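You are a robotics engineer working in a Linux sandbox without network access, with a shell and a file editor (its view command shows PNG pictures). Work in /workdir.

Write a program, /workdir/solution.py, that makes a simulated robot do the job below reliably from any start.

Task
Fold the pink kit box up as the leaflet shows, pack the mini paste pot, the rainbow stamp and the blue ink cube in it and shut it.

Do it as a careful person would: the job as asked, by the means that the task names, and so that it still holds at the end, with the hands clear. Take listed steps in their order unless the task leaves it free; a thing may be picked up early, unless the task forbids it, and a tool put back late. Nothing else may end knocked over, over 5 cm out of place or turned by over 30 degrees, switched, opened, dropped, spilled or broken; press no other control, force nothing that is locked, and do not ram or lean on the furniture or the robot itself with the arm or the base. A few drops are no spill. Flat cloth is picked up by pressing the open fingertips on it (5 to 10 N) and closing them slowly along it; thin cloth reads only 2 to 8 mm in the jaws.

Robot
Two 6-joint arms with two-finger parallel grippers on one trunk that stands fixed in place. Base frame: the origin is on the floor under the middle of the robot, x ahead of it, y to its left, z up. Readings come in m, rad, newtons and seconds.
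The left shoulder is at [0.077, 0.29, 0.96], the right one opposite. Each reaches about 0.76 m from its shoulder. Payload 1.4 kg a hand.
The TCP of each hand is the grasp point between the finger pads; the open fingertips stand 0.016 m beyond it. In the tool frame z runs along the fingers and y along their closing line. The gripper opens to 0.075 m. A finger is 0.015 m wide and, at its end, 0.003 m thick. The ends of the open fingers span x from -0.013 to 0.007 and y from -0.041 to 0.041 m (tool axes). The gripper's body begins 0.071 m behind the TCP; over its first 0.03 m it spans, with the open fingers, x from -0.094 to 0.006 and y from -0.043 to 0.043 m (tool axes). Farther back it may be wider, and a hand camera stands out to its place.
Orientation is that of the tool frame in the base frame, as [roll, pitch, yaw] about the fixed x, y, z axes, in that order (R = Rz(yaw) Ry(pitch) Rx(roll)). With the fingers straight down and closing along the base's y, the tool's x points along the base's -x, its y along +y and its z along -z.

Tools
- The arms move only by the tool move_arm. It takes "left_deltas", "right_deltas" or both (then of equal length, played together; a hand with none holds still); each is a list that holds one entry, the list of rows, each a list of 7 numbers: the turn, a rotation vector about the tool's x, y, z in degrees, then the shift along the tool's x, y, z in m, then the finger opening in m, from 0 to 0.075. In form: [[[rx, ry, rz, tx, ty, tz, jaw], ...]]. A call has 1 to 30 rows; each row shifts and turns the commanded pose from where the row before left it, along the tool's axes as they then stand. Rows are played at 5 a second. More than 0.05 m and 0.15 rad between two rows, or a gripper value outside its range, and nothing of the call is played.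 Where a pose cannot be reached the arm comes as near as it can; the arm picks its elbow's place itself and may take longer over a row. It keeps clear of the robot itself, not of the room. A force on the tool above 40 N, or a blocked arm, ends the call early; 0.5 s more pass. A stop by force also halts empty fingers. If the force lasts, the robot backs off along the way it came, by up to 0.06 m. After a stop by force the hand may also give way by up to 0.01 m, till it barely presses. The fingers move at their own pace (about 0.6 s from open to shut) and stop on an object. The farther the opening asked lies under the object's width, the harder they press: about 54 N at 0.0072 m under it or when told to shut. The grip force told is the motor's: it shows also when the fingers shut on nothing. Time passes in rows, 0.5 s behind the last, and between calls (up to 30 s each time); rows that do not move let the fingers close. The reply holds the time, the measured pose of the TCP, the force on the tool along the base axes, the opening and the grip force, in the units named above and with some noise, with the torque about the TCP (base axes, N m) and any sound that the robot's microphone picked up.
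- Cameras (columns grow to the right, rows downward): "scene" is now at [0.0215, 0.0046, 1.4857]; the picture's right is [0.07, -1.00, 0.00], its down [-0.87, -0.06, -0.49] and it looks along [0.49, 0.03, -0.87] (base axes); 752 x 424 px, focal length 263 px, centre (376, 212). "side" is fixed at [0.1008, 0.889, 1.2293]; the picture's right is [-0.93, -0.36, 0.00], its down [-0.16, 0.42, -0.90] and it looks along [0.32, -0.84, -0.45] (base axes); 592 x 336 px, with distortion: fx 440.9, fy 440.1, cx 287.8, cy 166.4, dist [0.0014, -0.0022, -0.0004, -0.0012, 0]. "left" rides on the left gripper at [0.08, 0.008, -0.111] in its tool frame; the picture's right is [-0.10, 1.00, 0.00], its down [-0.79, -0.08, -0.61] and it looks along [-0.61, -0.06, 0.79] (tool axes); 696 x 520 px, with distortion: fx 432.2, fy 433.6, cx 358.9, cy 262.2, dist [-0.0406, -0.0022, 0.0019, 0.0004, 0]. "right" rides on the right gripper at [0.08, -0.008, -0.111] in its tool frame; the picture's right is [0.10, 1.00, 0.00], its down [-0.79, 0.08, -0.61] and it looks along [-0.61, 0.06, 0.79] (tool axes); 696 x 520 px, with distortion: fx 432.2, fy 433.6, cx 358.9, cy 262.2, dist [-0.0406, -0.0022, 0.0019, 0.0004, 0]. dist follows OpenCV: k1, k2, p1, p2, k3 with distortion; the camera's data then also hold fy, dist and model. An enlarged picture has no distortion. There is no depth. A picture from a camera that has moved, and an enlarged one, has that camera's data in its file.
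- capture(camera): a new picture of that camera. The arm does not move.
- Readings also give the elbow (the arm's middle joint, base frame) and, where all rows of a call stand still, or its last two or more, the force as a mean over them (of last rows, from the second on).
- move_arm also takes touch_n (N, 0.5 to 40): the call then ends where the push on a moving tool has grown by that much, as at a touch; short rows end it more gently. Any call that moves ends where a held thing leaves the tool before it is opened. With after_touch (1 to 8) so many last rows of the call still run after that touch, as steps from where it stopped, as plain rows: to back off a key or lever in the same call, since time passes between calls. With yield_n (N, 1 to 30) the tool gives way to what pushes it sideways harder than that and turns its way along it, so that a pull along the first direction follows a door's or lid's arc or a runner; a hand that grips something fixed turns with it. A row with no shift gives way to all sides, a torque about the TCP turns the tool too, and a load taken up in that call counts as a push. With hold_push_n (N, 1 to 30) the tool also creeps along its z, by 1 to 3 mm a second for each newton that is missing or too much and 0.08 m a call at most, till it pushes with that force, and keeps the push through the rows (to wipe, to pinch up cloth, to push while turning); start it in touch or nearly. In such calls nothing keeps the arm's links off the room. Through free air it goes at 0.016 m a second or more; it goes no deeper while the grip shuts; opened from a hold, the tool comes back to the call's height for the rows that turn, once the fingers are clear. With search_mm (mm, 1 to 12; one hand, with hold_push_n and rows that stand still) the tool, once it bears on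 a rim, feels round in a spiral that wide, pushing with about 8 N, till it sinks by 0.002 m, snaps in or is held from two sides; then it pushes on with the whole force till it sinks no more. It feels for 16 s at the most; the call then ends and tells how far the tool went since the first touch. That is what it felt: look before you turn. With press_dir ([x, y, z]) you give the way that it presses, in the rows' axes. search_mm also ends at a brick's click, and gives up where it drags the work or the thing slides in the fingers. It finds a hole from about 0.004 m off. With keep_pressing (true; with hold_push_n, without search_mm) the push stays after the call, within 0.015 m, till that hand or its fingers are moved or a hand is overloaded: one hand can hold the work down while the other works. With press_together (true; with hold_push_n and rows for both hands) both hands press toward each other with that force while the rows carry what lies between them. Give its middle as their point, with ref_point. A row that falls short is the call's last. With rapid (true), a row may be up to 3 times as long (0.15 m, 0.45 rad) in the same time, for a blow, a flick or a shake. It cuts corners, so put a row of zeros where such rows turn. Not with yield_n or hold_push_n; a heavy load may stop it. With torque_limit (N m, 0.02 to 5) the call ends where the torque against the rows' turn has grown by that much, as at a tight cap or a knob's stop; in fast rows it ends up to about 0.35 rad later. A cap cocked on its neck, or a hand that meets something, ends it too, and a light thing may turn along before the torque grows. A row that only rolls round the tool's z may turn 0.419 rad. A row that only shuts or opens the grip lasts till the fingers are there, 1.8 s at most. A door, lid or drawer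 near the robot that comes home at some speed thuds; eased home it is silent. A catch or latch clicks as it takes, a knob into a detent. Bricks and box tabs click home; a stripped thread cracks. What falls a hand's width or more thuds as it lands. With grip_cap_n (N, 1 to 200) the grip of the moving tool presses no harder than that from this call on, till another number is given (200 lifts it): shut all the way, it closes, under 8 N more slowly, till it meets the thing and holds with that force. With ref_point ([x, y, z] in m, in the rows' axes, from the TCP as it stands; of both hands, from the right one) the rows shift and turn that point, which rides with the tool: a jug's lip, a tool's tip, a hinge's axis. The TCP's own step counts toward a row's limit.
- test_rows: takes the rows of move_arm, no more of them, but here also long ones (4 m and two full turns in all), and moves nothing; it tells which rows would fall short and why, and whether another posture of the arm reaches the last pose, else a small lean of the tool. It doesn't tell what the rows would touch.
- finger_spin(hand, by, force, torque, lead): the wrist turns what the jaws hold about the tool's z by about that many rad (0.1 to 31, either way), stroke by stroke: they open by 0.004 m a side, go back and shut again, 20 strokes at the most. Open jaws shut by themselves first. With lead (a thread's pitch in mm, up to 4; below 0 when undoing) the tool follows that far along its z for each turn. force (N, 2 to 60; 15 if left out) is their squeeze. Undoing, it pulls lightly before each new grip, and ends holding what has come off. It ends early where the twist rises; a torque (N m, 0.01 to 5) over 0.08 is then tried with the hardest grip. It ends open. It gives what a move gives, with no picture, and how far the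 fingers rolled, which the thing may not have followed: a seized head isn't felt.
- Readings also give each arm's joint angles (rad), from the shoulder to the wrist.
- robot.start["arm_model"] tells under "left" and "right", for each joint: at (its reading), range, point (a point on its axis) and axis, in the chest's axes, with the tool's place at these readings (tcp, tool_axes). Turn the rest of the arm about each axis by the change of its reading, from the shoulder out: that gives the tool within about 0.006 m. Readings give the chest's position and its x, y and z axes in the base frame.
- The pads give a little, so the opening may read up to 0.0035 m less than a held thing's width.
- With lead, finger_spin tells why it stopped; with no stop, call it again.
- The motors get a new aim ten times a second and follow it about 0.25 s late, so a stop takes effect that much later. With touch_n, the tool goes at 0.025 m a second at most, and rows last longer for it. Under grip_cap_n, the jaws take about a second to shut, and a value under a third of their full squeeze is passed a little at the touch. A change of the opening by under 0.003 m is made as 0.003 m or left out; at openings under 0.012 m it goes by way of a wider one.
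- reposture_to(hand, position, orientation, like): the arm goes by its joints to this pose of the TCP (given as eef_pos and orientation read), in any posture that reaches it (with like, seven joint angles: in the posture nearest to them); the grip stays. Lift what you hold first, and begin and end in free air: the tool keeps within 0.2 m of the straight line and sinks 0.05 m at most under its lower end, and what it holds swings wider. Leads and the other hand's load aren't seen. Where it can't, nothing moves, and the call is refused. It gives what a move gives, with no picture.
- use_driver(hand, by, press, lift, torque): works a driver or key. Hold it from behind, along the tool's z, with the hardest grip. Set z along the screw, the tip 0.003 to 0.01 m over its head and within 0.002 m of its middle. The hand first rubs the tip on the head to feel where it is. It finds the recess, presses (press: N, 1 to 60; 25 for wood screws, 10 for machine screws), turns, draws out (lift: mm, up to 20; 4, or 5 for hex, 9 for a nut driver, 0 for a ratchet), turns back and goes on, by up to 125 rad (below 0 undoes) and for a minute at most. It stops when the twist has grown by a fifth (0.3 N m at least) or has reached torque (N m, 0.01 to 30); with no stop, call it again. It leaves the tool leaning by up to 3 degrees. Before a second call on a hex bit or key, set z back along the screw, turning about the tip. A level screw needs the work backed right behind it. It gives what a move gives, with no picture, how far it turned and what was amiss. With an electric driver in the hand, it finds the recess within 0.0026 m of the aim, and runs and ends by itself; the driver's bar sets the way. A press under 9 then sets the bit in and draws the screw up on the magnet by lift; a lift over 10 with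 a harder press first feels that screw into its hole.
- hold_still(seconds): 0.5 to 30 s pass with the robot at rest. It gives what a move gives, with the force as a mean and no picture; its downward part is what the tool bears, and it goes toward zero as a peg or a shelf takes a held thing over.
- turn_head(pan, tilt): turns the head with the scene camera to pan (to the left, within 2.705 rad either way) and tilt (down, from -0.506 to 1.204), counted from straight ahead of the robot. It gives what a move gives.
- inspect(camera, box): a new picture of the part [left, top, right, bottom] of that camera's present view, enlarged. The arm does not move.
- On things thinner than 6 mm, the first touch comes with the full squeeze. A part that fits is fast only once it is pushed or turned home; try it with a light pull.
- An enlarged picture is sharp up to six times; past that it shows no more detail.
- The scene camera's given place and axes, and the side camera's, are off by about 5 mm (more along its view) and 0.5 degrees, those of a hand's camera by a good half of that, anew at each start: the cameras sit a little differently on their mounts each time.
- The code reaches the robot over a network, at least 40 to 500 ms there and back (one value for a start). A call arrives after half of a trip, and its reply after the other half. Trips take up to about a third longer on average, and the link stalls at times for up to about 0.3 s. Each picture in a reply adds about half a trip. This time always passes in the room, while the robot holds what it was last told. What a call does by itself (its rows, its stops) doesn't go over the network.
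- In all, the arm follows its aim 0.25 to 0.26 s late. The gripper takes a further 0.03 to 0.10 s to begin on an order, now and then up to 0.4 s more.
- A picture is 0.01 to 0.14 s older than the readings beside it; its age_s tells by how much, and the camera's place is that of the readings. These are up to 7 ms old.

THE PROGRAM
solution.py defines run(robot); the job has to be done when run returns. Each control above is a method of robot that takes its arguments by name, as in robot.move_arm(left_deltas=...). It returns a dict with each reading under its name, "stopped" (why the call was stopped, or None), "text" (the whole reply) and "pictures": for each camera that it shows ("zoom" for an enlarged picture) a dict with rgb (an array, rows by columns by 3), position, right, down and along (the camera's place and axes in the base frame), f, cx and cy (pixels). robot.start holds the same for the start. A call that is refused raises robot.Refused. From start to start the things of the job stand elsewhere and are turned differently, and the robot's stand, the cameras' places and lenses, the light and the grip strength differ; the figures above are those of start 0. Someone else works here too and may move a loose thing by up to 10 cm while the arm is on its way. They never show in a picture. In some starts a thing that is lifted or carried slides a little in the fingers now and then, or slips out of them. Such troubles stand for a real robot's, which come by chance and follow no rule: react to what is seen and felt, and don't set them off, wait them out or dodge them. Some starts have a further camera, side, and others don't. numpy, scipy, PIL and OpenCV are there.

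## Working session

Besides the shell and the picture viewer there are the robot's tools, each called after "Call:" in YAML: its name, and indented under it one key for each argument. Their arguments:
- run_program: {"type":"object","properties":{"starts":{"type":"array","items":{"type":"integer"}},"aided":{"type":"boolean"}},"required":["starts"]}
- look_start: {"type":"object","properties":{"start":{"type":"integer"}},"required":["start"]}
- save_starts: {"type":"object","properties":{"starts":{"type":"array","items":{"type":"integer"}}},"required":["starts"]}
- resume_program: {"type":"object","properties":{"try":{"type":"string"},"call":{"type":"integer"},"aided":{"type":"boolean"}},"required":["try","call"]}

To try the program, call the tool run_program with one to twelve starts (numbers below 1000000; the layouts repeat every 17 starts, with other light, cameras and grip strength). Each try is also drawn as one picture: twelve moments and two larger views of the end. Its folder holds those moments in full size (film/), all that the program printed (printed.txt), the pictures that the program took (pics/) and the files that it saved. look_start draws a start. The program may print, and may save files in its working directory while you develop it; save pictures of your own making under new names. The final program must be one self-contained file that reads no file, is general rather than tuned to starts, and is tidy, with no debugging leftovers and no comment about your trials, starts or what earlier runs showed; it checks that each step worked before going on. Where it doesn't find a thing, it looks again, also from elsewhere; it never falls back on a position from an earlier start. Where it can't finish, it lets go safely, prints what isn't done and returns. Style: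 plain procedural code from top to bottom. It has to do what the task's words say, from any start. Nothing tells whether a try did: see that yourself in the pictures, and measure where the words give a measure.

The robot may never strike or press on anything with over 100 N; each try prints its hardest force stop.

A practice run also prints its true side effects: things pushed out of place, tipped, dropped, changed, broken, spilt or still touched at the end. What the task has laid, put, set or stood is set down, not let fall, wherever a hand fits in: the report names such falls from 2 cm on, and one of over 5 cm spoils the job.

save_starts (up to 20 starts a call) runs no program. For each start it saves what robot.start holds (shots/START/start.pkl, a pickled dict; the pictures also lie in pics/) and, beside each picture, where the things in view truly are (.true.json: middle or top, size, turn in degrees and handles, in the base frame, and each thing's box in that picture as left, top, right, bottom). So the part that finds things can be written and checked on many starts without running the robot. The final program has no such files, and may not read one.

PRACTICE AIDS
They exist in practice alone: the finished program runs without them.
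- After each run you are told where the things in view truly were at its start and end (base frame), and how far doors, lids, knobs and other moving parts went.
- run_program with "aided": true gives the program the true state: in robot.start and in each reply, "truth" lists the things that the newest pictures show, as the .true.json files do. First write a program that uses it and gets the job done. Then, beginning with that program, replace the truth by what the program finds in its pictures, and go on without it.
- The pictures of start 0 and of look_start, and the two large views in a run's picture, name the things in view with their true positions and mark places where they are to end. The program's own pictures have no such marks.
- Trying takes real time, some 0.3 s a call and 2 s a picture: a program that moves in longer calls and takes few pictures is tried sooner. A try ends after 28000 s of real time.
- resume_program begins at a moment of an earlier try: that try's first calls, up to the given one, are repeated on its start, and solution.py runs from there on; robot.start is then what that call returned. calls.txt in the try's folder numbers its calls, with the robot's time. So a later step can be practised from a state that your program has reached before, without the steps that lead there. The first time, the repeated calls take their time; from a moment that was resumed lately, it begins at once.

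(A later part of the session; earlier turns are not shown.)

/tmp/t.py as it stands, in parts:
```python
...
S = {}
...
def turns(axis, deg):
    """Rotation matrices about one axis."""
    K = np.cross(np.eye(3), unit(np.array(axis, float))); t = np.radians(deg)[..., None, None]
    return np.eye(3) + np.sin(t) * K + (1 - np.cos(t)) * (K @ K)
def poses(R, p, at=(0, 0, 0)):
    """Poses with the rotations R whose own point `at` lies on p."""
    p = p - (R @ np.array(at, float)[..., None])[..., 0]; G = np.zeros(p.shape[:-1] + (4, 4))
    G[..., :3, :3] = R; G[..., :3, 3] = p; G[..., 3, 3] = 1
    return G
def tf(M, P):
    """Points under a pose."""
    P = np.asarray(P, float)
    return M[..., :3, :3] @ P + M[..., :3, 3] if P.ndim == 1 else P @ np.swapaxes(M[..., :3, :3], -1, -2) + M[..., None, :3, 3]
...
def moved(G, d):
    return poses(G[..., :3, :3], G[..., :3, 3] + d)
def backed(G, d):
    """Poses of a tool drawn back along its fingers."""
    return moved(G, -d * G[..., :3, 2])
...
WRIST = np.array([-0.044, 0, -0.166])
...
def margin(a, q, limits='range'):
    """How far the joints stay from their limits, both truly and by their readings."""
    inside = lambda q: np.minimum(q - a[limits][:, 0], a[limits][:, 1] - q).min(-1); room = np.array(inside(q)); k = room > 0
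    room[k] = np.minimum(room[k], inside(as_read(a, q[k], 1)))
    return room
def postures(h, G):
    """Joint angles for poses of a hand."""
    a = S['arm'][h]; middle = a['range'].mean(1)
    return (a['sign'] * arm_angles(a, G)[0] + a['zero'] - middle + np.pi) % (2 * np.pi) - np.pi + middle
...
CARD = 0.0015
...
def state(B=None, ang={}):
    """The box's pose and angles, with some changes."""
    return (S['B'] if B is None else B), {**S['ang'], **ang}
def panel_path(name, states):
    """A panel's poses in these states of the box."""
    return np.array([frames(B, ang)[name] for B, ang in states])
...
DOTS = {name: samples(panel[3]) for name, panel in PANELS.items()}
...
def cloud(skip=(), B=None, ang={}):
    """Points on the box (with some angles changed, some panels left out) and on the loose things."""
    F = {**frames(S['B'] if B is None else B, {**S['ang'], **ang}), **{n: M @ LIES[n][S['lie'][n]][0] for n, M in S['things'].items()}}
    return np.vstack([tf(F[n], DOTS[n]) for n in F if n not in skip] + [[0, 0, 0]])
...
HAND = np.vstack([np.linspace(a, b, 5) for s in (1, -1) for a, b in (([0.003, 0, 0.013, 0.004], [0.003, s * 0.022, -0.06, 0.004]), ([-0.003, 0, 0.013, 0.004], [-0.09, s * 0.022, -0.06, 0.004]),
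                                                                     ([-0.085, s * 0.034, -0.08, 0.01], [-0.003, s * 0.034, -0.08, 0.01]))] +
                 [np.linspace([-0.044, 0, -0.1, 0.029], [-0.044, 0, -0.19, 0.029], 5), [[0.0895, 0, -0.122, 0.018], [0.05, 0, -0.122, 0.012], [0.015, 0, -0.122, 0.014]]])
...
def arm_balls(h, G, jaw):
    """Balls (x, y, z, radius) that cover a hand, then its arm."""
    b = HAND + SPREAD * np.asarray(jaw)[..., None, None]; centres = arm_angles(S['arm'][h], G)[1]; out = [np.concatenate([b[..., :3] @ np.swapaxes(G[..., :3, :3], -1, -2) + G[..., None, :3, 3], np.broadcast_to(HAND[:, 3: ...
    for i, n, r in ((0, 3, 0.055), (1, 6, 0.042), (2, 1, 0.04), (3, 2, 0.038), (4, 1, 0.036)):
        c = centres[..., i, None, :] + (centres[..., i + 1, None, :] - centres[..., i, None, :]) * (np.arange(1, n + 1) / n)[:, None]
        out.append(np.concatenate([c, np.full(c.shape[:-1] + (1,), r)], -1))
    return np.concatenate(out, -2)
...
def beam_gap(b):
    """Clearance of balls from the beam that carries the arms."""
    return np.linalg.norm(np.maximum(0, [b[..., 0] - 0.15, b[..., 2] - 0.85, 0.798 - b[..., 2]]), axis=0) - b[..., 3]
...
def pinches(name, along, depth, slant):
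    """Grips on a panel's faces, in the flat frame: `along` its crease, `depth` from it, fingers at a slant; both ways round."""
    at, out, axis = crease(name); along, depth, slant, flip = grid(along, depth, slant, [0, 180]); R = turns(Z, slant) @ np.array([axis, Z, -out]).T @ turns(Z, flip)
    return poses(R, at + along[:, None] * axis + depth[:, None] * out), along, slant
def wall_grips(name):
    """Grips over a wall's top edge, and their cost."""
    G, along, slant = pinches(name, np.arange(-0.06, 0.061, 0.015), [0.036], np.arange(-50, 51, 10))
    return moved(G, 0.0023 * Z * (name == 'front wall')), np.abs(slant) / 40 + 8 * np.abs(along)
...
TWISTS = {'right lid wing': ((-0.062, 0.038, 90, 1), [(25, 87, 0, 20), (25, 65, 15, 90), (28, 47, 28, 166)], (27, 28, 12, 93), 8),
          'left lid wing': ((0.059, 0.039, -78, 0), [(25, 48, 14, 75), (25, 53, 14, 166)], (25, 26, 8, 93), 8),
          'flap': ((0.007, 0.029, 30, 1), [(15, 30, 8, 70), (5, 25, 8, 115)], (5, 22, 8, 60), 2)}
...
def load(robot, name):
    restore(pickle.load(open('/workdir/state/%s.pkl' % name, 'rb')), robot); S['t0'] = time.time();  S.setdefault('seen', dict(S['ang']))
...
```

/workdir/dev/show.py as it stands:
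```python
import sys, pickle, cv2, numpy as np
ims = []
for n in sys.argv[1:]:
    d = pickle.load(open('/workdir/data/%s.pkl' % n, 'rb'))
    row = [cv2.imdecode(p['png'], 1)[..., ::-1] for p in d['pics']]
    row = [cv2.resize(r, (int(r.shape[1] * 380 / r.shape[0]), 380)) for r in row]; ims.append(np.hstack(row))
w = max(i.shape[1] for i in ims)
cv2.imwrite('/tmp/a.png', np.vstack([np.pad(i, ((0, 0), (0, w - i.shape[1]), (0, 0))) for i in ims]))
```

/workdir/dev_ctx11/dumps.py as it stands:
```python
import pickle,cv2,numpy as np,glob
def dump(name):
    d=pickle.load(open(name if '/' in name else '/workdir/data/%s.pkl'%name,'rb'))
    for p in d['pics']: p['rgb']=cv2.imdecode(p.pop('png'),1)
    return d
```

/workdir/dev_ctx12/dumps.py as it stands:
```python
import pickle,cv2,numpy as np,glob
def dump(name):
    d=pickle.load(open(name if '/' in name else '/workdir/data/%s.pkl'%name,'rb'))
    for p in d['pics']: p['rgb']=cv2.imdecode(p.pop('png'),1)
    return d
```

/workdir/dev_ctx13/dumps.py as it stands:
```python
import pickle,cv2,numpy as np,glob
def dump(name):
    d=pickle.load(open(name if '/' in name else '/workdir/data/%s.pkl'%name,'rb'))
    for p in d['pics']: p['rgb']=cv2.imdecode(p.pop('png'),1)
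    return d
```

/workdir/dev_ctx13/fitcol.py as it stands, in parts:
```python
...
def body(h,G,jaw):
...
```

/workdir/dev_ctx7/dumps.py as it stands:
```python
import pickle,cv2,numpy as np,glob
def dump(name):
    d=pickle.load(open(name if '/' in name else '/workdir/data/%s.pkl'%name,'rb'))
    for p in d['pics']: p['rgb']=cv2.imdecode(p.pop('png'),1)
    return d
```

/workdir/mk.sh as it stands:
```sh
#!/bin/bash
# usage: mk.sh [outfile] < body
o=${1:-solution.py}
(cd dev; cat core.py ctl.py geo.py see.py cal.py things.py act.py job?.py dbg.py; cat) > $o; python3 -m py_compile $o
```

View /workdir/start0/pics/000_side.png

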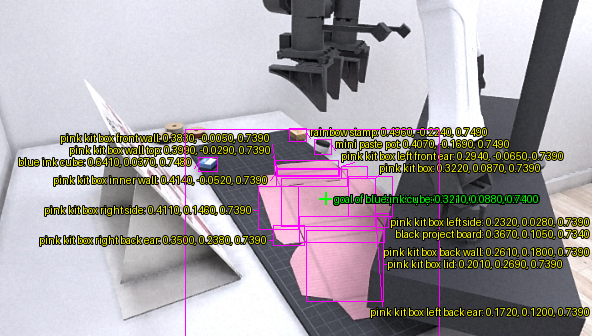

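```bash
cd /workdir; cat dev/job1.py
```

```text
# ---- the sides --------------------------------------------------------------------------
def overhang(y):
    """How far the blank's near edge stands out over the board's rim."""
    return -BOARD[0] - tf(inv(S['board']) @ S['B'], np.stack([0 * y - 0.1332, y, 0 * y], -1))[..., 0]
def slide_blank(way):
    """Draw the blank toward the robot by its far edge."""
    B = S['B']; y, lean, out = grid(np.arange(-0.08, 0.095, 0.015), np.arange(0, 50, 6), [0.005, 0.008, 0.012]); jaw = 0.05
    R = B[:3, :3] @ turns(Y, -lean) @ DOWN; at = [0.004, 0, 0.016]; P = lambda x, z, aside=0: tf(B, np.c_[x + 0 * y, y + aside, z + 0 * y])
    G = np.stack([poses(R, P(0.1332 + out, 0.035), at), poses(R, P(0.1332 + out, 0), at), poses(R, P(0.1352 - way, 0), at)], 1)
    inside = np.minimum(on_board(P(0.1332 + out, 0, -jaw / 2)), on_board(P(0.1332 + out, 0, jaw / 2)))
    cost = lean / 30 + 15 * np.abs(y - 0.04) + 150 * (0.012 - out) + np.where(inside < 0.002, np.inf, 0)
    (i, score), h = min([(best(h, G, jaw, cost, cloud(PANELS), rival=[]), h) for h in H], key=lambda plan: plan[0][1])
    if score == np.inf: raise Trouble('no hand reaches the far edge of the blank')
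    G = G[i]; note('slide', h, way, y[i], lean[i], out[i]); rest(other(h)); travel(h, G[0], jaw); G = look_again('floor', h, 0.006) @ G; B = S['B']
    line(**{h: moved(G[1], 0.005 * Z)}); settle(h); line(**{h: [G[1]] * 3}, push={h: -4 * Z}); push = B[:3, :3] @ [-3, 0, -4]; goal = G[2]
    for _ in range(3):
        line(**{h: goal}, step=0.004, push={h: push}); short = (tf(here(h), at) - tf(G[2], at)) @ B[:3, 0]
        if short < 0.004: break
        goal = moved(goal, -min(short, 0.012) * B[:3, 0])
    line(**{h: [moved(here(h), 0.004 * Z)] * 2}); line(**{h: moved(aim(h), 0.04 * Z)}, step=0.02); S['B'] = moved(B, -way * B[:3, 0])
LIFT_JAW = 0.04
def lift_plan():
    """How the inner face of the right hand's outer finger can raise the near side by its overhanging edge: score, poses, lean, and the left hand's poses."""
    B = S['B']; y, lean, slant, flip = grid(np.arange(-0.06, 0.061, 0.02), [11, 16, 21], np.arange(-36, 37, 12), [0, 180])
    R = B[:3, :3] @ turns(Y, -lean) @ turns(X, slant) @ turns(Z, 90 + flip) @ DOWN; at = np.c_[0 * y + 0.001, -np.sign(R[:, :, 1] @ B[:3, 0]) * LIFT_JAW / 2, 0 * y + 0.0095]
    t = np.radians((90 - lean)[:, None] * np.linspace(0, 1, 13)); x = -0.081 - 0.0525 * np.c_[np.full((len(y), 2), 1.15), np.cos(t)]; z = np.c_[0 * y + 0.04, 0 * y, 0.0525 * np.sin(t)] + 0.0005
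    G = poses(R[:, None], tf(B, np.stack([x, y[:, None] + 0 * x, z], -1)), at[:, None])
    cost = (21 - lean) / 15 + np.abs(slant) / 30 + 10 * np.abs(y) + np.where(overhang(y) < 0.009, np.inf, 60 * np.maximum(0, 0.015 - overhang(y)))
    score, _, i, P = with_pin(['right'], G[:, [0, 1, 8, 14]], LIFT_JAW, cost, cloud(PANELS)); note('lift', score)
    return score, G[i], lean[i], P
def lift_near_side(G, lean, P):
    """The left hand holds the floor down; the right one presses on the near side's edge, lifts it by friction and takes it."""
    h = 'right'; travel(h, G[0], LIFT_JAW); travel('left', P[0], 0); G = look_again('floor', h, 0.006) @ G; B = S['B']; pin('left', P[1], 18)
    line(right=moved(G[1], 0.008 * Z)); settle(h); line(right=G[1], step=0.003)
    t = np.radians(np.linspace(0, 90 - lean, 13)); inward = np.minimum(7.5, 4.5 * np.tan(np.maximum(0, np.radians(68 - lean) - t))); round_ = np.minimum(2.8, 10 * t)
    F = np.c_[inward * np.cos(t) + round_ * np.sin(t), 0 * t, round_ * np.cos(t) - inward * np.sin(t)] @ B[:3, :3].T
    line(right=G[2], step=0.002, push={h: F[0] / 3}); press(h, F[0], 3); line(right=list(G[3:]), step=0.02, push={h: F[1:]}); rep(h, 'up')
    S['ang']['left side'] = 90 - lean; deep = backed(G[-1], -0.02); line(right=deep, step=0.004, push={h: F[-1] / 2 + 2 * deep[:3, 2]}); rep(h, 'deep')
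    across = np.sign(G[0, :3, 1] @ B[:3, 0]) * G[0, :3, 1]
    line(right=moved(deep, across * (0.001 - LIFT_JAW / 2)), step=0.0041, jaws={h: [0.032, 0.024, 0.016, 0, 0]}, push={h: F[-1] / 2})
    grip(h, 0, 200); took(h, 'left side'); rep(h, 'shut'); unpin('left'); rest('left')
def capture_motions(name, gain):
    """Motions in which open jaws come over a side's edge, steeper than it by `gain` degrees, and bend it up as they shut."""
    grips, along, slant = pinches(name, np.arange(-0.06, 0.061, 0.015), [0.04], np.arange(-50, 51, 10)); end = S['ang'][name] + gain
    edge = np.r_[np.array(PANELS[name][2]) * 0.1332, CARD / 2]; jaws = np.linspace(0.027 * np.tan(np.radians(gain)), 0, 6)
    E = tf(S['B'] @ fold(name, end - np.degrees(np.arctan(jaws / 0.027))), edge); F = S['B'] @ fold(name, end); G = moved((F @ grips)[:, None], E - E[-1] + F[:3, 2] * jaws[:, None] / 2)
    return np.concatenate([backed(G[:, :1], 0.045), G], 1), grips, np.abs(slant) / 35 + 10 * np.abs(along), jaws
def capture_plan(name, hands, gains, states):
    """The best way to take a side and bring it through the states: score, hand, gain, poses and openings."""
    found = (np.inf,); near = [cloud([name, 'floor'])] * 3 + [cloud([name], *s) for s in states]; F = panel_path(name, states)
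    for gain in gains:
        G, grips, cost, jaws = capture_motions(name, gain); P = np.concatenate([G[:, [0, 1, -1]], F @ grips[:, None]], 1); cost = cost + gain / 12
        for h in hands:
            if gain / 12 > found[0]: break
            i, score = best(h, P, np.r_[[jaws[0] + 0.016] * 2, np.full(1 + len(F), 0.004)], cost, near, 0.002, None if len(hands) == 1 else [], 30)
            if score < found[0]: found = (score, h, gain, G[i], jaws)
    return found
def capture(name, h, gain, G, jaws):
    """Take a side as planned."""
    travel(h, G[0], np.clip(jaws[0] + 0.016, 0.03, 0.075)); G = look_again(name, h, 0.01) @ G
    line(**{h: backed(G[1], 0.03)}); settle(h, 0.0015); line(**{h: G[1]}, step=0.006); settle(h, 0.002); rep(h, 'over')
    if gain > 5: line(**{h: list(G[1:])}, step=1, jaws={h: np.where(jaws < 0.012, 0, jaws)})
    grip(h, 0, 200); S['ang'][name] += gain; took(h, name); rep(h, 'captured')
def tip_blank():
    """The right hand presses the overhanging edge down, so that the blank tips up and the left one can take the far side."""
    B = S['B']; out = overhang(np.array([-0.08, 0.08])).max(); deg = np.degrees(np.arcsin(0.008 / max(out, 0.012))) - 2; pivot = -BOARD[0] * X
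    up = S['board'] @ poses(turns(Y, -deg), pivot, pivot) @ inv(S['board']) @ B; R, lean = stances(25); skip = ['left side', 'left front ear', 'left back ear']
    y, k = grid(np.arange(-0.07, 0.071, 0.02), range(len(R))); k = k.astype(int); P = np.c_[0 * y - 0.1285, y, 0 * y + CARD]
    G = poses(R[k, None], np.stack([tf(B, P) + 0.04 * Z, tf(B, P), tf(up, P), tf(B, P) + 0.03 * Z, tf(B, P) + [0.02, -0.15, 0.06]], 1) + 0.0035 * Z, BALL)
    G = G[choose('tip the blank up', 'right', G, 0, lean[k] / 20 + 200 * (out - overhang(y)) + 8 * np.abs(y + 0.03), [cloud(skip)] * 2 + [cloud(skip, up)] * 3)]
    travel('right', G[0], 0); look_again('floor', 'right', 0.004); line(right=moved(G[1], 0.006 * Z)); settle('right')
    line(right=[G[1], G[2]], step=0.002, push={'right': -3 * Z}); press('right', -6 * Z, 3); S['B'] = up; rep('right', 'tipped'); look('left')
    score, *plan = capture_plan('right side', ['left'], range(36, 69, 4), [state(ang={'right side': 75})]); note('capture', score, *plan[:2])
    if score == np.inf: raise Trouble('the left hand finds no way to take the far side')
    capture('right side', *plan); press('right'); line(right=list(G[3:])); rest('right')
    follow([s for s in [state(B, {'right side': deg}) for deg in range(76, 130, 8)] if can_follow('left', [s])][:1] or [state()])
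def first_side():
    """Slide the blank over the board's rim or, once it is there, get hold of one side: the near one by its edge, or else the far one by tipping it up."""
    score, *plan = lift_plan(); B = S['B']; way = 0.016 - overhang(np.array(-0.04))
    if score < 7: return lift_near_side(*plan)
    S['B'] = moved(B, -way * S['board'][:3, 0]); hopeless = way < 0.004 or lift_plan()[0] > 6; S['B'] = B
    if hopeless: way = 0.018 - overhang(np.array([-0.08, 0.08])).max()
    if hopeless and way < 0.003: tip_blank()
    else: slide_blank(way)
def footprint(boxes, names=PANELS):
    """Points of the table that the flat panels cover at these poses."""
    return np.vstack([tf(B, DOTS[n]) for B in boxes for n in names])[::2, :2]
def placement():
    """Where the box is best folded: before the robot, on the board, and clear of what stands about."""
    x, y, yaw = grid(np.arange(0.35, 0.46, 0.01), np.arange(-0.04, 0.2, 0.01), np.arange(18, 37, 3)); B = poses(turns(Z, yaw), np.c_[x, y, 0 * x + S['board'][2, 3]])
    inside = on_board(tf(B, [[0.081, 0.02, 0], [-0.081, 0.02, 0], [0, -0.0845, 0], [0, 0.0845, 0]])).min(1)
    u, v, _ = tf(inv(S['board']) @ B, [[0.1222, 0.276, 0], [0.0615, 0.3422, 0], [0.1332, -0.14, 0], [0.1332, 0.14, 0], [-0.0615, 0.3422, 0]]).T
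    P = tf(inv(B), [M[:3, 3] for M in S['things'].values()]); crowded = (nearest(P[..., :2], footprint([np.eye(4)])) < 0.041).sum(1)
    cost = 0.5 * crowded + ((x - 0.385) / 0.025) ** 2 + ((y - 0.05) / 0.04) ** 2 + ((yaw - 24) / 6) ** 2 + np.where((inside < 0.012) | (u.max(0) > 0.19) | (v.max(0) > 0.42), np.inf, 0)
    return B[cost.argmin()]
def carry(wall, B):
    """Take the box by a wall and set it down at B."""
    way = lambda: [state(C, {wall: max(S['ang'][wall], 75)}) for C in (moved(S['B'], 0.008 * Z), moved(B, 0.008 * Z), B)]
    for h in list(S['held']):
        if not can_follow(h, way()): bend(h, wall); rest(h); look(*H)
    h = hold(wall, way()); follow(way()); rep(h, 'placed')
def bend(h, name):
    """Turn the held side as far as the arm allows, bring it back to where it will stay, and let go."""
    for deg in range(144, 85, -6):
        if can_follow(h, [state(ang={name: a}) for a in (80, (80 + deg) / 2, deg)]): break
    note('bend', deg); follow([state(ang={name: deg})], {h: -5 * Z}); rep(h, 'bent'); dwell(8 if deg > 130 else 2)
    follow([state(ang={name: max(62, 0.56 * deg)})], {h: -2 * Z}); let_go(h); S['ang'][name] = 0.56 * deg
def fold_side(name):
    """Take a side and turn it as far past upright as an arm can."""
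    for end in (140, 125, 110):
        score, *plan = capture_plan(name, H, range(0, 49, 6), [state(ang={name: a}) for a in (90, (90 + end) / 2, end)])
        if score < 10: break
    else: raise Trouble('no hand finds a way to fold the ' + name)
    note('side', name, end, score, *plan[:2]); rest(other(plan[0])); capture(name, *plan); bend(plan[0], name); rest(plan[0])
def raised(name, deg, wall=None):
    """The state in which a panel lies where it is and the rest of the box is turned up about its crease; a held side stays upright."""
    ang = {**S['ang'], name: deg}; B = panel(name) @ inv(frames(np.eye(4), ang)[name])
    if wall: ang[wall] = 75 - 0.8 * deg
    return moved(B, max(0, S['board'][2, 3] - tf(B, DOTS['floor'])[:, 2].min()) * Z), ang
def prefold(name, wall):
    """Give the flat side its first bend: one hand holds it down while the other lifts the rest of the box by the other side."""
    way = lambda most: [raised(name, a, wall) for a in np.linspace(S['ang'][name], most, 7)]
    def plan(hands, grips, cost):
        for most in (68, 60, 52, 44):
            G, near = hold_motions(wall, way(most)[2::2], grips); score, h, i, P = with_pin(hands, G, 0.012, cost, near, way(most)[2::2], name)
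            if score < 7: break
        return score + (68 - most) / 6, h, G[i, 1], P, most
    (h, (_, held)), = S['held'].items(); score, _, G, P, most = plan([h], held[None], np.zeros(1))
    if score > 8: bend(h, wall); rest(h); look(*H); score, h, G, P, most = plan(H, *wall_grips(wall))
    if score == np.inf: raise Trouble('the hands find no way to lift the ' + name)
    g = other(h); kept = 0.52 * most; note('prefold', name, h, wall, score, most); rest(g); was = S['B']
    if h not in S['held']: grasp(h, wall, G)
    travel(g, P[0], 0); look_again(name, g); states = way(most); took(h, wall); unsure(name.replace('side', 'lid wing'))
    pin(g, moved(P[1], (S['B'] @ inv(was) @ P[1] - P[1])[:3, 3] * [1, 1, 0])); follow(states); rep(h, 'raised'); dwell(2)
    follow([s for s in states[-2::-1] if s[1][name] > kept] + [raised(name, kept, wall)]); unpin(g); rest(g)
    follow([(B, {**ang, name: kept}) for B, ang in states[::-1] if ang[name] < kept]); rep(h, 'down')
def cleared(way):
    """Whether nothing stands in the way of the box, through these poses and later as a tray; else one thing is set aside."""
    zone = np.vstack([footprint([between(A, B, t) for A, B in zip(way, way[1:]) for t in np.linspace(0, 1, 4)], below('back wall') + ['floor'] if S['locked'] else PANELS),
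                      footprint([tray_at(5), tray_at(25)], below('back wall') + ['floor'])])
    for name in SIZES:
        if in_way(name, zone) and not (S['locked'] and inside(name)): set_aside(name, zone); return False
    return True
def start_sides():
    """Get hold of one side, carry the blank to its place by it, and give the other side its first bend."""
    flat, up = sorted(SIDES, key=S['ang'].get); place = S['place'] = placement(); down = S['ang'][up] < 25
    if not cleared([S['B'], moved(S['B'], -down * max(0, 0.02 - overhang(np.array(-0.04))) * S['board'][:3, 0]), place]): return
    if down: first_side()
    elif S['ang'][up] < 58: return fold_side(up)
    if down and not S['held']: return
    flat, up = sorted(SIDES, key=S['ang'].get); carry(up, place); prefold(flat, up)
    for h in list(S['held']): bend(h, up)
# ---- the ears ---------------------------------------------------------------------------------
def sweep_motions(ear, end):
    """Motions in which shut fingers come down beside an ear of an upright side and push it round to `end`, low down so that the side stays put."""
    at, out, axis = crease(ear); deg = np.linspace(S['ang'][ear], end, 10); states = [state(ang={ear: a}) for a in deg]; F = panel_path(ear, states); n = F[:, :3, 2]; upward = axis * np.sign(F[0, 2, :3] @ axis)
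    R, lean = stances(43, 8); r, k = grid([0.033, 0.041], range(len(R))); k = k.astype(int); R, lean = R[k, None], lean[k]
    face = np.swapaxes(tf(F, at + r[:, None] * out), 0, 1); rise = F[:, :3, :3] @ upward; face += rise * ((S['B'][2, 3] + 0.016 - face[..., 2]) / rise[:, 2])[..., None]
    x, y, z = (np.einsum('nsi,si->ns', R[..., i] + 0 * n, n) for i in range(3))
    shank = np.maximum(0.005 * x, -0.04 * x) + 0.009 * np.abs(y) - 0.034 * z; ball = face - np.maximum(0.005, shank)[..., None] * n; start = ball[:, :1] - 0.012 * n[0]
    G = poses(R, np.concatenate([start - 0.065 * R[..., 2], start, ball], 1), BALL); high = np.maximum(0, shank - 0.002)
    cost = lean / 40 + 50 * (0.041 - r) + 30 * high.max(1) + 200 * high[:, -2:].mean(1)
    return G, cost, n * np.minimum(1.2, (deg - deg[0]) / 25)[:, None], states
def fold_ear(ear, end):
    """Push an ear well past its place and keep it there a while, as the other hand holds the box by its floor or its front wall."""
    G, cost, push, states = sweep_motions(ear, end); some = [0, 1, 5, 8, 11]; P = None; near = [cloud()] * 2 + [cloud([ear], *states[j - 2]) for j in some[2:]]
    if S['held']: h = 'left'; i, score = best(h, G[:, some], 0, cost, near, 0.002)
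    else: score, h, i, P = with_pin(H, G[:, some], 0, cost, near, states[-1:], backing=PANELS[ear][0])
    if score == np.inf: raise Trouble('the hands find no way to fold the ' + ear)
    g = other(h); note('sweep', ear, h, score, cost[i]); was = S['B']
    if P is not None: rest(g)
    travel(h, G[i, 0], 0)
    if P is not None: travel(g, P[0], 0)
    look_again(PANELS[ear][0], h); G, _, push, states = sweep_motions(ear, end); G = G[i]; unsure(PANELS[ear][0])
    if P is not None: pin(g, moved(P[1], (S['B'] @ inv(was) @ P[1] - P[1])[:3, 3] * [1, 1, 0]))
    line(**{h: G[1]}); settle(h, 0.0015); line(**{h: list(G[2:])}, step=1, push={h: push}); rep(h, 'end'); bear(h, push[-1], unit(push[-1])); rep(h, 'borne'); dwell(5)
    back = [j for j in range(8, -1, -1) if states[j + 1][1][ear] > 0.56 * end - 8]
    line(**{h: list(G[2:][back])}, step=1, push={h: push[back] * np.linspace(0.7, 0, len(back))[:, None]})
    S['ang'][ear] = 0.56 * end; line(**{h: backed(aim(h), 0.06)}, step=0.015)
    if P is not None: unpin(g)
    rest(h)
def refold(ear):
    """Fold a back ear once more, further, while the right hand holds the tray down."""
    hold('front wall', [state()], ['right']); follow([state()], {'right': -8 * Z}); fold_ear(ear, 166); follow([state()])
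```

```bash
cd /workdir; ls state | grep -E '^[h-k]' | tr '\n' ' ' | cut -c1-1500; grep -h gauge data/log_[g-j]*.txt | cut -c1-200
```

```text
h0_138.pkl h0_162.pkl h0_185.pkl h0_210.pkl h0_234.pkl h0_259.pkl h0_286.pkl h0_346.pkl h0_368.pkl h0_399.pkl h0_436.pkl h0_476.pkl h0_516.pkl h0_584.pkl h0_60.pkl h0_641.pkl h10_174.pkl h10_199.pkl h10_217.pkl h10_244.pkl h10_271.pkl h10_299.pkl h10_326.pkl h10_391.pkl h10_413.pkl h10_453.pkl h10_496.pkl h10_537.pkl h10_597.pkl h10_60.pkl h10_651.pkl h11_250.pkl h11_276.pkl h11_295.pkl h11_320.pkl h11_343.pkl h11_369.pkl h11_393.pkl h11_449.pkl h11_472.pkl h11_500.pkl h11_539.pkl h11_577.pkl h11_614.pkl h11_62.pkl h11_684.pkl h11_742.pkl h12_215.pkl h12_243.pkl h12_263.pkl h12_288.pkl h12_313.pkl h12_339.pkl h12_364.pkl h12_460.pkl h12_482.pkl h12_519.pkl h12_554.pkl h12_590.pkl h12_61.pkl h12_628.pkl h12_689.pkl h12_742.pkl h13_173.pkl h13_199.pkl h13_217.pkl h13_242.pkl h13_266.pkl h13_289.pkl h13_314.pkl h13_377.pkl h13_406.pkl h13_436.pkl h13_470.pkl h13_510.pkl h13_545.pkl h13_59.pkl h13_619.pkl h13_673.pkl h14_155.pkl h14_182.pkl h14_203.pkl h14_230.pkl h14_258.pkl h14_288.pkl h14_311.pkl h14_374.pkl h14_396.pkl h14_430.pkl h14_465.pkl h14_501.pkl h14_541.pkl h14_59.pkl h14_614.pkl h14_663.pkl h15_220.pkl h15_238.pkl h15_264.pkl h15_293.pkl h15_324.pkl h15_348.pkl h15_373.pkl h15_436.pkl h15_458.pkl h15_496.pkl h15_538.pkl h15_569.pkl h15_59.pkl h15_602.pkl h16_59.pkl h1_158.pkl h1_177.pkl h1_199.pkl h1_225.pkl h1_249.pkl h1_278.pkl h1_336.pkl h1_359.pkl h1_396.pkl h1_433.pkl h1_471.pkl h1_511.pkl h1_571.pkl h1_60.pkl h1_624.pkl h2_161.pkl h2_187.pkl h2_206.pkl h2_230.
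gauge [-0.9  0.2 -1.7] board [-1.9  1.7  0. ] 0.53 [ 0.1  0.  -0.1  1.5  0.1 -0.7] [ 0.3  0.3  0.  -0.6  1.8  1.1]
gauge [-0.8 -0.1  0.9] board [-2.4  1.8  0. ] -0.53 [-0.1  0.   0.1 -0.5 -2.2  6.1] [-0.4  0.3  0.1 -6.5 -0.4 -2.8]
gauge [-2.5 -0.3 -0.1] board [-1.8 -5.4  0. ] 0.31 [-0.4 -0.   0.4  1.7 -1.1  0.6] [-0.1  0.8 -0.2 -0.1 -0.4 -0. ]
gauge [ 0.7  0.3 -0.1] board [-1.  -6.9  0. ] -0.2 [-0.4 -0.1  0.4  1.7 -1.3  0. ] [ 0.3  0.2  0.5 -2.5 -0.6  4.3]
gauge [-0.6  0.2 -0.9] board [-1.7  3.8  0. ] 0.43 [ 0.1  0.5  0.5  0.7  0.1 -2.4] [-0.2  0.3  0.4 -2.1 -0.6  0.1]
gauge [-0.9 -1.4 -1.6] board [-2.7 -5.8 -0. ] 0.19 [-0.1  0.1  0.2  2.8 -2.7 -4.7] [-0.3  0.1  0.3  2.4 -0.1 -0.7]
gauge [-1.3  0.2 -0.4] board [-2.3  1.6  0. ] 0.29 [-0.2  0.2  0.4  0.7  0.  -1.2] [ 0.4  0.4 -0.1 -0.5  1.8  0.7]
gauge [-1.6 -0.1  0.6] board [-2.2  1.3  0. ] -0.57 [-0.2 -0.   0.2 -0.6 -2.1  5.8] [-0.4 -0.1  0.3 -6.5 -0.4 -2.2]
gauge [-1.2  0.2 -1.5] board [-2.3 -6.7 -0. ] 0.44 [-0.3  0.1  0.1  1.9 -1.   0.9] [-0.1  0.6 -0.1 -0.1 -0.5  0.1]
gauge [-0.7  0.2 -0.6] board [-1.2  2.   0. ] 0.08 [ 0.2  0.6 -0.1  1.7  0.3  1. ] [ 0.1  0.3  0.3 -0.2 -0.5  2.4]
gauge [-2.2  0.1 -0.6] board [-1.7 -6.9  0. ] -0.16 [ 0.  -0.1  0.4  1.7 -1.3 -0.1] [-0.4  0.2  0.2 -2.2 -0.6  4.2]
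gauge [ 2.6 -0.5  1.4] board [-2.1  2.1  0. ] -0.15 [ 0.7 -0.   0.2 -0.2  3.8 -3. ] [ 1.3 -0.5 -0.  -3.7 -1.2  5.8]
gauge [-1.4 -1.1 -1.4] board [-2.8 -6.2  0. ] 0.39 [ 0.2 -0.4  0.1 -0.5  0.8  1.7] [-0.3  0.4 -0.1  1.7 -1.4 -0. ]
gauge [-1.7 -0.7 -0.3] board [-2.4 -5.9  0. ] 0.42 [-0.1 -0.4  0.8 -1.6 -0.5  0.3] [-0.7  0.4 -0.1 -2.5 -1.8  0.3]
gauge [-2.5 -1.  -1.9] board [-1.8 -6.3 -0. ] 0.42 [-0.2  0.3  0.1  2.7 -2.6 -5. ] [-0.2  0.2  0.1  2.4 -0.1 -1.2]
gauge [-2.  -0.1  0.2] board [-2.5 -6.6 -0. ] 0.39 [-0.1 -0.1  0.3  0.5 -0.6 -2.2] [-0.2  0.9 -0.3 -4.1 -0.3  2.2]
gauge [-0.8 -0.7 -1.6] board [-1.5  4.1 -0. ] 0.49 [ 0.6  0.   0.6  5.3 -0.5  1.2] [-0.2  0.3 -0.   0.3 -1.3  2.3]
gauge [ 0.9 -1.4  1. ] board [-1.   4.8  0. ] -0.16 [ 0.6 -0.  -0.1  0.2  3.7 -3.1] [ 1.6 -0.7  0.3 -3.7 -1.1  5.6]
gauge [ 0.1  0.  -1.7] board [-1.5 -5.9 -0. ] -0.31 [ 0.   0.   0.4 -0.1 -0.4  1.3] [ 0.1  0.1 -0.2  2.8  0.7  1.5]
```

```bash
cd /workdir; cat > /tmp/b.txt <<'E'
load(None, 'j11_513'); S['fake'] = 1; h = 'left'; a = S['arm'][h]; a['error'] = np.zeros(18); name = 'left lid wing'; S['ang'].update({'flap': -5, 'lid': 2})
def tray(x, y, yaw, pitch=0):
    B = poses(turns(Z, yaw) @ turns(X, pitch), np.array([x, y, 0.]))
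    return moved(B, (0.738 + 0.003 * (pitch > 0) - tf(B, DOTS['floor'] - CARD / 2 * Z)[:, 2].min()) * Z)
def ev(G):
    q = postures(h, G); b = arm_balls(h, G, 0.04); W = tf(G, WRIST)
    sh = (np.hypot(np.linalg.norm(b[..., :2] - a['point'][0, :2], axis=-1), np.maximum(0, b[..., 2] - 1.02)) - b[..., 3] - 0.058)[..., :len(HAND)].min(-1)
    return margin(a, q, 'safe'), np.linalg.norm(W[..., :2] - a['point'][0, :2], axis=-1), np.minimum(sh, beam_gap(b).min(-1)), q
for x, y in ((0.38, 0.03), (0.41, 0.03), (0.41, -0.02)):
  for slant in (-78, -66):
    pinch = pinches(name, [0.059], [0.039], [slant])[0][0]
    print('tray', x, y, 'slant', slant, '  columns: elevation 20..70; margin(deg)/axis distance(cm)/body(cm)')
    for yaw in (-15, -5, 5, 15, 25):
        row = []
        for e in (20, 30, 40, 50, 60, 70):
            G = panel_path(name, [state(tray(x, y, yaw, e - 18), {'back wall': 16})])[0] @ pinch; m, d, c, q = ev(np.array([G, backed(G, 0.045)]))
            row.append('%4.0f/%2.0f/%3.0f' % (np.degrees(m.min()), 100 * d.min(), 100 * c.min()))
        P = cloud(B=tray(x, y, yaw), ang={'back wall': 0})[:-1]; P = P[P[:, 2] < 0.745]
        print(' yaw %3d' % yaw, ' '.join(row), ' box min x %.3f' % P[:, 0].min(), np.degrees(q[0]).round())
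E
./mk.sh /tmp/t.py < /tmp/b.txt; OMP_NUM_THREADS=1 python3 /tmp/t.py
```

```text
tray 0.38 0.03 slant -78   columns: elevation 20..70; margin(deg)/axis distance(cm)/body(cm)
 yaw -15    1/30/  9    0/28/ 10  -12/25/ 11  -28/22/ 10  -47/19/ 10  -62/18/ 11  box min x 0.279 [  17.  -21.  110.   78.   71. -175.]
 yaw  -5    9/23/  3   -4/21/  4  -22/18/  6  -44/16/  6  -59/14/  6  -38/15/  9  box min x 0.275 [  30.  -28.  114.   74.   77. -152.]
 yaw   5    8/15/ -4   -8/13/ -0  -35/11/  0  -53/10/  0  -33/10/  4  -10/14/  9  box min x 0.234 [  46.  -29.  116.   71.   87. -127.]
 yaw  15   13/ 8/ -5   -7/ 6/ -5  -52/ 5/ -5  -22/ 4/ -1    7/ 9/  5    8/16/ 12  box min x 0.191 [  60.  -26.  114.   70.   97. -105.]
 yaw  25    2/ 4/ -7   -5/ 2/ -7  -10/ 3/ -5   21/ 6/  2   18/12/  9    7/19/ 14  box min x 0.153 [ 70. -18. 109.  70. 104. -86.]
tray 0.38 0.03 slant -66   columns: elevation 20..70; margin(deg)/axis distance(cm)/body(cm)
 yaw -15    8/26/  7   -4/24/  8  -18/22/  9  -36/19/  8  -55/15/  9  -56/14/ 10  box min x 0.279 [  19.  -33.  122.   64.   73. -169.]
 yaw  -5    6/19/ -0   -9/17/  2  -30/15/  3  -56/12/  4  -55/10/  4  -27/12/  8  box min x 0.275 [  37.  -37.  124.   62.   87. -144.]
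 yaw   5    7/12/ -4  -13/10/ -2  -50/ 8/ -2  -61/ 5/ -1  -13/ 7/  3   -0/13/  9  box min x 0.234 [  56.  -35.  123.   63.  102. -118.]
 yaw  15    9/ 5/ -6   -4/ 3/ -6  -26/ 2/ -8   16/ 3/ -0   19/ 9/  6   10/16/ 12  box min x 0.191 [ 70. -26. 118.  66. 112. -96.]
 yaw  25  -19/ 5/ -6   -2/ 5/ -6    4/ 7/ -4   15/10/  2   15/15/  9    6/21/ 14  box min x 0.153 [ 78. -15. 111.  70. 118. -77.]
tray 0.41 0.03 slant -78   columns: elevation 20..70; margin(deg)/axis distance(cm)/body(cm)
 yaw -15   -2/32/ 10   -3/30/ 13  -16/28/ 14  -31/25/ 13  -48/22/ 13  -60/21/ 14  box min x 0.309 [  14.  -15.  106.   76.   70. -177.]
 yaw  -5    5/25/  6  -10/23/  7  -27/21/  9  -48/19/  9  -60/17/  9  -42/18/ 12  box min x 0.305 [  25.  -22.  111.   72.   76. -156.]
 yaw   5    1/17/ -1  -19/16/  1  -45/14/  3  -56/12/  3  -37/13/  6  -17/16/ 11  box min x 0.264 [  39.  -25.  113.   69.   84. -134.]
 yaw  15   -1/ 9/ -4  -35/ 8/ -2  -42/ 7/ -2  -28/ 7/  1   -3/11/  7    6/18/ 13  box min x 0.221 [  52.  -22.  112.   67.   94. -112.]
 yaw  25    2/ 2/ -7  -54/ 1/ -8   -5/ 1/ -5   23/ 7/  3   22/13/ 10   10/20/ 14  box min x 0.183 [ 63. -16. 107.  68. 101. -93.]
tray 0.41 0.03 slant -66   columns: elevation 20..70; margin(deg)/axis distance(cm)/body(cm)
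 yaw -15    4/29/ 10   -9/27/ 11  -24/24/ 12  -39/22/ 11  -55/18/ 11  -58/17/ 12  box min x 0.309 [  16.  -26.  118.   62.   72. -171.]
 yaw  -5   -2/21/  2  -19/20/  4  -39/17/  6  -60/15/  7  -55/13/  7  -33/14/ 10  box min x 0.305 [  31.  -32.  122.   59.   84. -149.]
 yaw   5   -7/14/ -4  -33/12/  0  -60/10/  1  -53/ 8/  2  -22/10/  5   -8/14/ 10  box min x 0.264 [  48.  -31.  122.   59.   97. -126.]
 yaw  15   -7/ 6/ -4  -60/ 5/ -4  -54/ 3/ -5    2/ 5/  1   10/10/  6   14/17/ 13  box min x 0.221 [  62.  -25.  118.   62.  109. -104.]
 yaw  25  -13/ 2/ -7  -26/ 3/ -6    5/ 5/ -3   23/ 9/  4   21/15/ 10   10/22/ 14  box min x 0.183 [ 70. -15. 110.  66. 116. -85.]
tray 0.41 -0.02 slant -78   columns: elevation 20..70; margin(deg)/axis distance(cm)/body(cm)
 yaw -15    1/30/ 11  -14/28/ 13  -30/26/ 14  -46/24/ 14  -62/22/ 14  -50/22/ 14  box min x 0.309 [  26.  -12.  104.   72.   73. -165.]
 yaw  -5   -7/22/  6  -27/21/  7  -48/19/  8  -56/18/  8  -46/18/ 10  -29/20/ 14  box min x 0.305 [  37.  -17.  108.   68.   80. -145.]
 yaw   5  -22/14/ -1  -51/13/  1  -53/12/  3  -39/12/  4  -19/15/  9   -7/20/ 14  box min x 0.264 [  49.  -17.  109.   65.   88. -124.]
 yaw  15  -59/ 6/ -4  -35/ 6/ -3  -22/ 6/ -2    1/ 9/  5    9/15/ 11   13/22/ 14  box min x 0.221 [  60.  -13.  106.   65.   96. -105.]
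 yaw  25  -64/ 3/ -7  -27/ 3/ -6    7/ 6/ -2   28/12/  7   26/18/ 13   11/25/ 14  box min x 0.183 [ 68.  -6.  99.  67. 103. -88.]
tray 0.41 -0.02 slant -66   columns: elevation 20..70; margin(deg)/axis distance(cm)/body(cm)
 yaw -15   -9/26/ 10  -27/25/ 11  -43/23/ 11  -58/20/ 11  -60/18/ 12  -43/18/ 13  box min x 0.309 [  30.  -23.  117.   57.   78. -159.]
 yaw  -5  -25/18/  2  -47/17/  4  -58/15/  6  -55/14/  6  -35/14/  8  -20/17/ 13  box min x 0.305 [  44.  -25.  119.   55.   90. -138.]
 yaw   5  -57/11/ -4  -42/ 9/  0  -49/ 8/ -1  -20/ 9/  4   -6/13/  8    0/19/ 14  box min x 0.264 [  57.  -22.  117.   56.  102. -118.]
 yaw  15  -71/ 3/ -6  -56/ 1/ -7   -1/ 4/ -5   15/ 9/  4   18/15/ 11   17/22/ 14  box min x 0.221 [ 67. -14. 111.  60. 111. -99.]
 yaw  25  -84/ 6/ -6  -13/ 7/ -2    7/10/  1   28/14/  8   26/20/ 14   11/26/ 14  box min x 0.183 [ 74.  -4. 101.  66. 117. -82.]
```

```bash
cd /workdir; cat > /tmp/pre.txt <<'E'
load(None, 'j11_513'); S['fake'] = 1; S['things'] = {}
for a in S['arm'].values(): a['error'] = np.zeros(18)
S['ang'].update({'flap': 0, 'lid': 2})
def tray(x, y, yaw, pitch=0):
    B = poses(turns(Z, yaw) @ turns(X, pitch), np.array([x, y, 0.]))
    return moved(B, (0.738 + 0.003 * (pitch > 0) - tf(B, DOTS['floor'] - CARD / 2 * Z)[:, 2].min()) * Z)
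def ev(h, G, jaw=0.04):
    a = S['arm'][h]; q = postures(h, G); b = arm_balls(h, G, jaw); W = tf(G, WRIST)
    sh = (np.hypot(np.linalg.norm(b[..., :2] - a['point'][0, :2], axis=-1), np.maximum(0, b[..., 2] - 1.02)) - b[..., 3] - 0.058)[..., :len(HAND)].min(-1)
    return np.degrees(np.minimum(q - a['safe'][:, 0], a['safe'][:, 1] - q).min(-1)), 100 * np.linalg.norm(W[..., :2] - a['point'][0, :2], axis=-1), 100 * np.minimum(sh, beam_gap(b).min(-1)), np.degrees(q)
fmt = lambda m, d, c, q: '%4.0f/%2.0f/%3.0f' % (m.min(), d.min(), c.min())
E
cat /tmp/pre.txt - > /tmp/b.txt <<'E'
for name, start, bw in (('right lid wing', 15, 0), ('left lid wing', 0, 16), ('flap', -5, 18)):
    (along, depth, slant, flip), way, kept, _ = TWISTS[name]; pinch = pinches(name, [along], [depth], [slant])[0][flip]; print(name, 'elev 20..70 | way | kept')
    for x, y in ((0.38, 0.03), (0.40, 0.0), (0.41, -0.02), (0.39, -0.03), (0.43, -0.02)):
        row = []
        for e in (20, 30, 40, 50, 60, 70):
            G = panel_path(name, [state(tray(x, y, 25, e - bw - 2), {'back wall': bw, name: start})])[0] @ pinch; row.append(fmt(*ev('left', np.array([G, backed(G, 0.045)]))))
        row.append('|')
        for yaw, back, lid, deg in way + [kept]:
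            G = panel_path(name, [state(tray(x, y, yaw), {'back wall': back, 'lid': lid, name: deg})]) @ pinch; row.append(fmt(*ev('left', G)))
        print(x, '%5.2f' % y, *row)
grips, cost = wall_grips('front wall'); print('right hand, best margin for pitch 0..p')
for x, y in ((0.38, 0.03), (0.41, -0.02)):
    for p in (30, 40, 50, 60):
        G = panel_path('front wall', [state(tray(x, y, 25, t)) for t in (0, p / 2, p)]) @ grips[:, None]; m, d, c, q = ev('right', G); m = m.min(1); ok = cost < 0.8
        print(x, y, p, m.max().round(), m[ok].max().round(), (m > 20).sum(), G[m.argmax(), -1, :3, 2].round(2))
E
./mk.sh /tmp/t.py < /tmp/b.txt; OMP_NUM_THREADS=1 python3 /tmp/t.py
```

```text
right lid wing elev 20..70 | way | kept
0.38  0.03   10/33/  7   19/33/ 13   20/33/ 13   12/34/ 14   -2/36/ 14  -24/40/ 12 |   10/45/ 12   24/39/ 13    6/26/ 14   32/25/ 12
0.4  0.00    9/34/  9   19/34/ 13   27/34/ 14   16/36/ 14   -3/39/ 13  -21/43/ 11 |    2/48/ 11   21/42/ 13   10/29/ 14   35/26/ 14
0.41 -0.02   10/34/ 10   20/34/ 14   31/35/ 14   18/36/ 14   -4/40/ 13  -20/44/ 11 |  -17/49/  9   18/44/ 13   12/31/ 14   37/27/ 14
0.39 -0.03   10/32/  8   20/32/ 12   31/32/ 14   20/34/ 14    1/38/ 13  -20/43/ 11 |    1/48/ 11   20/43/ 13   16/30/ 14   35/25/ 13
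0.43 -0.02    9/36/ 12   20/36/ 14   31/37/ 14   16/38/ 14  -17/42/ 12  -18/46/ 11 |  -17/51/  9   14/46/ 12   11/33/ 14   37/29/ 14
left lid wing elev 20..70 | way | kept
0.38  0.03    2/ 3/ -7   -5/ 2/ -7   -8/ 3/ -5   21/ 6/  2   18/12/  9    7/20/ 14 |   42/23/  8   36/27/  9   14/13/  2
0.4  0.00  -78/ 1/ -7  -41/ 2/ -7    7/ 4/ -3   27/10/  5   23/16/ 12    9/23/ 14 |   43/27/ 10   37/30/ 13   16/15/  3
0.41 -0.02  -63/ 3/ -7  -24/ 3/ -6    7/ 6/ -2   29/12/  7   26/18/ 13   10/25/ 14 |   43/29/ 11   38/32/ 14   18/17/  4
0.39 -0.03  -78/ 4/ -6  -11/ 5/ -4    8/ 8/ -1   30/12/  7   25/19/ 13    9/26/ 14 |   43/29/  9   40/30/ 13   15/16/  3
0.43 -0.02  -64/ 1/ -8  -35/ 3/ -8    7/ 7/ -2   26/12/  8   27/19/ 13   11/26/ 14 |   43/30/ 13   36/34/ 14   21/19/  5
flap elev 20..70 | way | kept
0.38  0.03    3/17/ -4   11/15/ -5   19/13/ -4   34/12/  2   30/14/ 10   17/19/ 14 |   42/25/  8   17/32/  8   38/26/  9
0.4  0.00    4/15/ -5    2/14/ -4   16/12/ -1   34/13/  5   34/16/ 13   18/22/ 14 |   48/28/ 10   17/36/  9   43/28/ 11
0.41 -0.02  -11/14/ -4   -1/13/ -2   15/12/  2   35/14/  7   36/18/ 13   18/24/ 14 |   47/30/ 11   18/38/ 10   45/29/ 11
0.39 -0.03  -17/12/ -5   -5/11/ -2   13/10/  1   33/12/  7   34/16/ 13   17/23/ 14 |   45/28/ 10   18/37/  9   42/28/ 10
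0.43 -0.02  -14/15/ -2    2/14/ -0   17/14/  3   37/16/  9   38/20/ 13   20/26/ 14 |   47/31/ 12   17/39/ 12   50/31/ 13
right hand, best margin for pitch 0..p
0.38 0.03 30 57.0 53.0 54 [ 0.42  0.62 -0.66]
0.38 0.03 40 48.0 43.0 54 [ 0.37  0.72 -0.59]
0.38 0.03 50 40.0 34.0 51 [ 0.33  0.8  -0.49]
0.38 0.03 60 33.0 25.0 35 [ 0.3   0.87 -0.38]
0.41 -0.02 30 54.0 49.0 52 [ 0.56  0.62 -0.56]
0.41 -0.02 40 47.0 39.0 49 [ 0.52  0.7  -0.49]
0.41 -0.02 50 40.0 31.0 48 [ 0.49  0.77 -0.41]
0.41 -0.02 60 34.0 23.0 22 [ 0.46  0.83 -0.32]
```

```bash
cd /workdir; python3 dev/show.py j16_0517 j16_0573; cat dev/things.py | sed -n 1,200p | grep -n -A22 "^def look"; cat dev/vt.py
```

```text
110:def look(*hands):
111-    """Measure the box and the loose things with the scene camera and these hands' cameras; gives the things that were seen."""
112-    whole = tf(S['board'], np.c_[tuple(grid([-0.2, 0.2], [-0.42, 0.2], [0]))]) if S['missing'] else np.zeros((0, 3))
113-    views = [scene_view(np.vstack([cloud()[:-1], whole]))] + [hand_view(h) for h in hands]; fit_box(views)
114-    maps = [thing_maps(v) for v in views]
115-    for h, (name, held) in list(S['held'].items()):
116-        if not S['arm'][h]['push'].any() and (np.array(apart(panel(name) @ held, here(h))) > [0.006, 4]).any(): took(h, name)
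117-    return [name for name in SIZES if find_thing(name, views, maps)]
import sys,time,pickle; sys.path.insert(0,'/workdir/dev')
import numpy as np; np.set_printoptions(precision=4, suppress=True, linewidth=200)
for n in 'core ctl geo see cal things'.split(): exec(compile(open('/workdir/dev/%s.py'%n).read(),n,'exec'))
import dumps, shots, cam, glob
class Fake:
    def __init__(self,s): self.start=shots.start(s)
def pose(r,h): return poses(Rotation.from_euler('xyz',r[h+'_orientation']).as_matrix(),np.array(r[h+'_eef_pos']))
def boot(s):
    S.clear(); setup(Fake(s)); st=S['robot'].start; S['balance']={c:white_balance(st['pictures'][c]['rgb']) for c in ('scene',)+H}; S['scene fix']=np.eye(4); S['scene']=st['pictures']['scene']
    for h in H: S['arm'][h]['mount']=inv(pose(st,h))@camera_pose(st['pictures'][h])
def truth_of(s):
    t=shots.truth(s); b=t['pink kit box']; S['B']=poses(turns(Z,b['yaw']),np.r_[b['centre'][:2],.738]); b=t['black project board']; S['board']=poses(turns(Z,b['yaw']+90),np.r_[b['centre'][:2],.738]); S['ang']=dict(FLAT)
    S['things']={n:poses(turns(Z,t[n]['yaw']),np.array(t[n]['centre'])-SIZES[n][2]/2*Z) for n in SIZES if n in t}
def open_dump(name,fix=None):
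    d=dumps.dump(name); s=int(name.split('/')[-1][1:].split('_')[0]); boot(s); err=pickle.load(open('/workdir/data/errs.pkl','rb'))[s]; vs=[]
    S.update(missing=set(),board=d['board'],B=d['prior'][0],ang=dict(d['prior'][1]),things=dict(d['prior'][2]),held=d['prior'][3],r={h+'_finger_gap':d['pics'][0]['gap'][h] for h in H})
    for h,a in S['arm'].items(): a['error']=err[h]; q=d['pics'][0]['q'][h]; a['q']=q+misread(a,q)
    return d,[prepare(p['camera'],p,eye(p['camera']) if p['camera'] in H else (np.eye(4) if fix is None else fix)@camera_pose(p)) for p in d['pics']]
def draw(v,B,ang,scale=1):
    im=np.ascontiguousarray(np.clip(v['rgb'],0,255).astype(np.uint8)[:,:,::-1]); h,w=im.shape[:2]; im[...,0][cv2.copyMakeBorder(v['free'],0,9,0,9,0)[:h,:w]<.5]=110
    uv,n,shown,g,_=edges(v,frames(inv(v['M'])@B,ang),HINGES,np.arange(-1,1.1,.5))
    for p,s,q in zip(uv,shown,g.max(1)):
        if s: cv2.circle(im,tuple(np.round(p*16).astype(int)),20,(0,255,0) if q>.45 else (0,0,255),-1,cv2.LINE_AA,4)
    return im
short=lambda n:''.join(w[0] for w in n.split()) if n!='flap' else 'flap'
def scene_fix(s):
    f=sorted(glob.glob('data/d%d_*.pkl'%s))[0]; d,vs=open_dump('./'+f); v=vs[0]; B=S['B']=d['post'][0]; M=v['M']
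    v['M']=B@inv(slide_to_fit([v],B,FLAT,.016))@M; fit_camera(v,.01,.01,(8,4,2,2)); return v['M']@inv(M)
```

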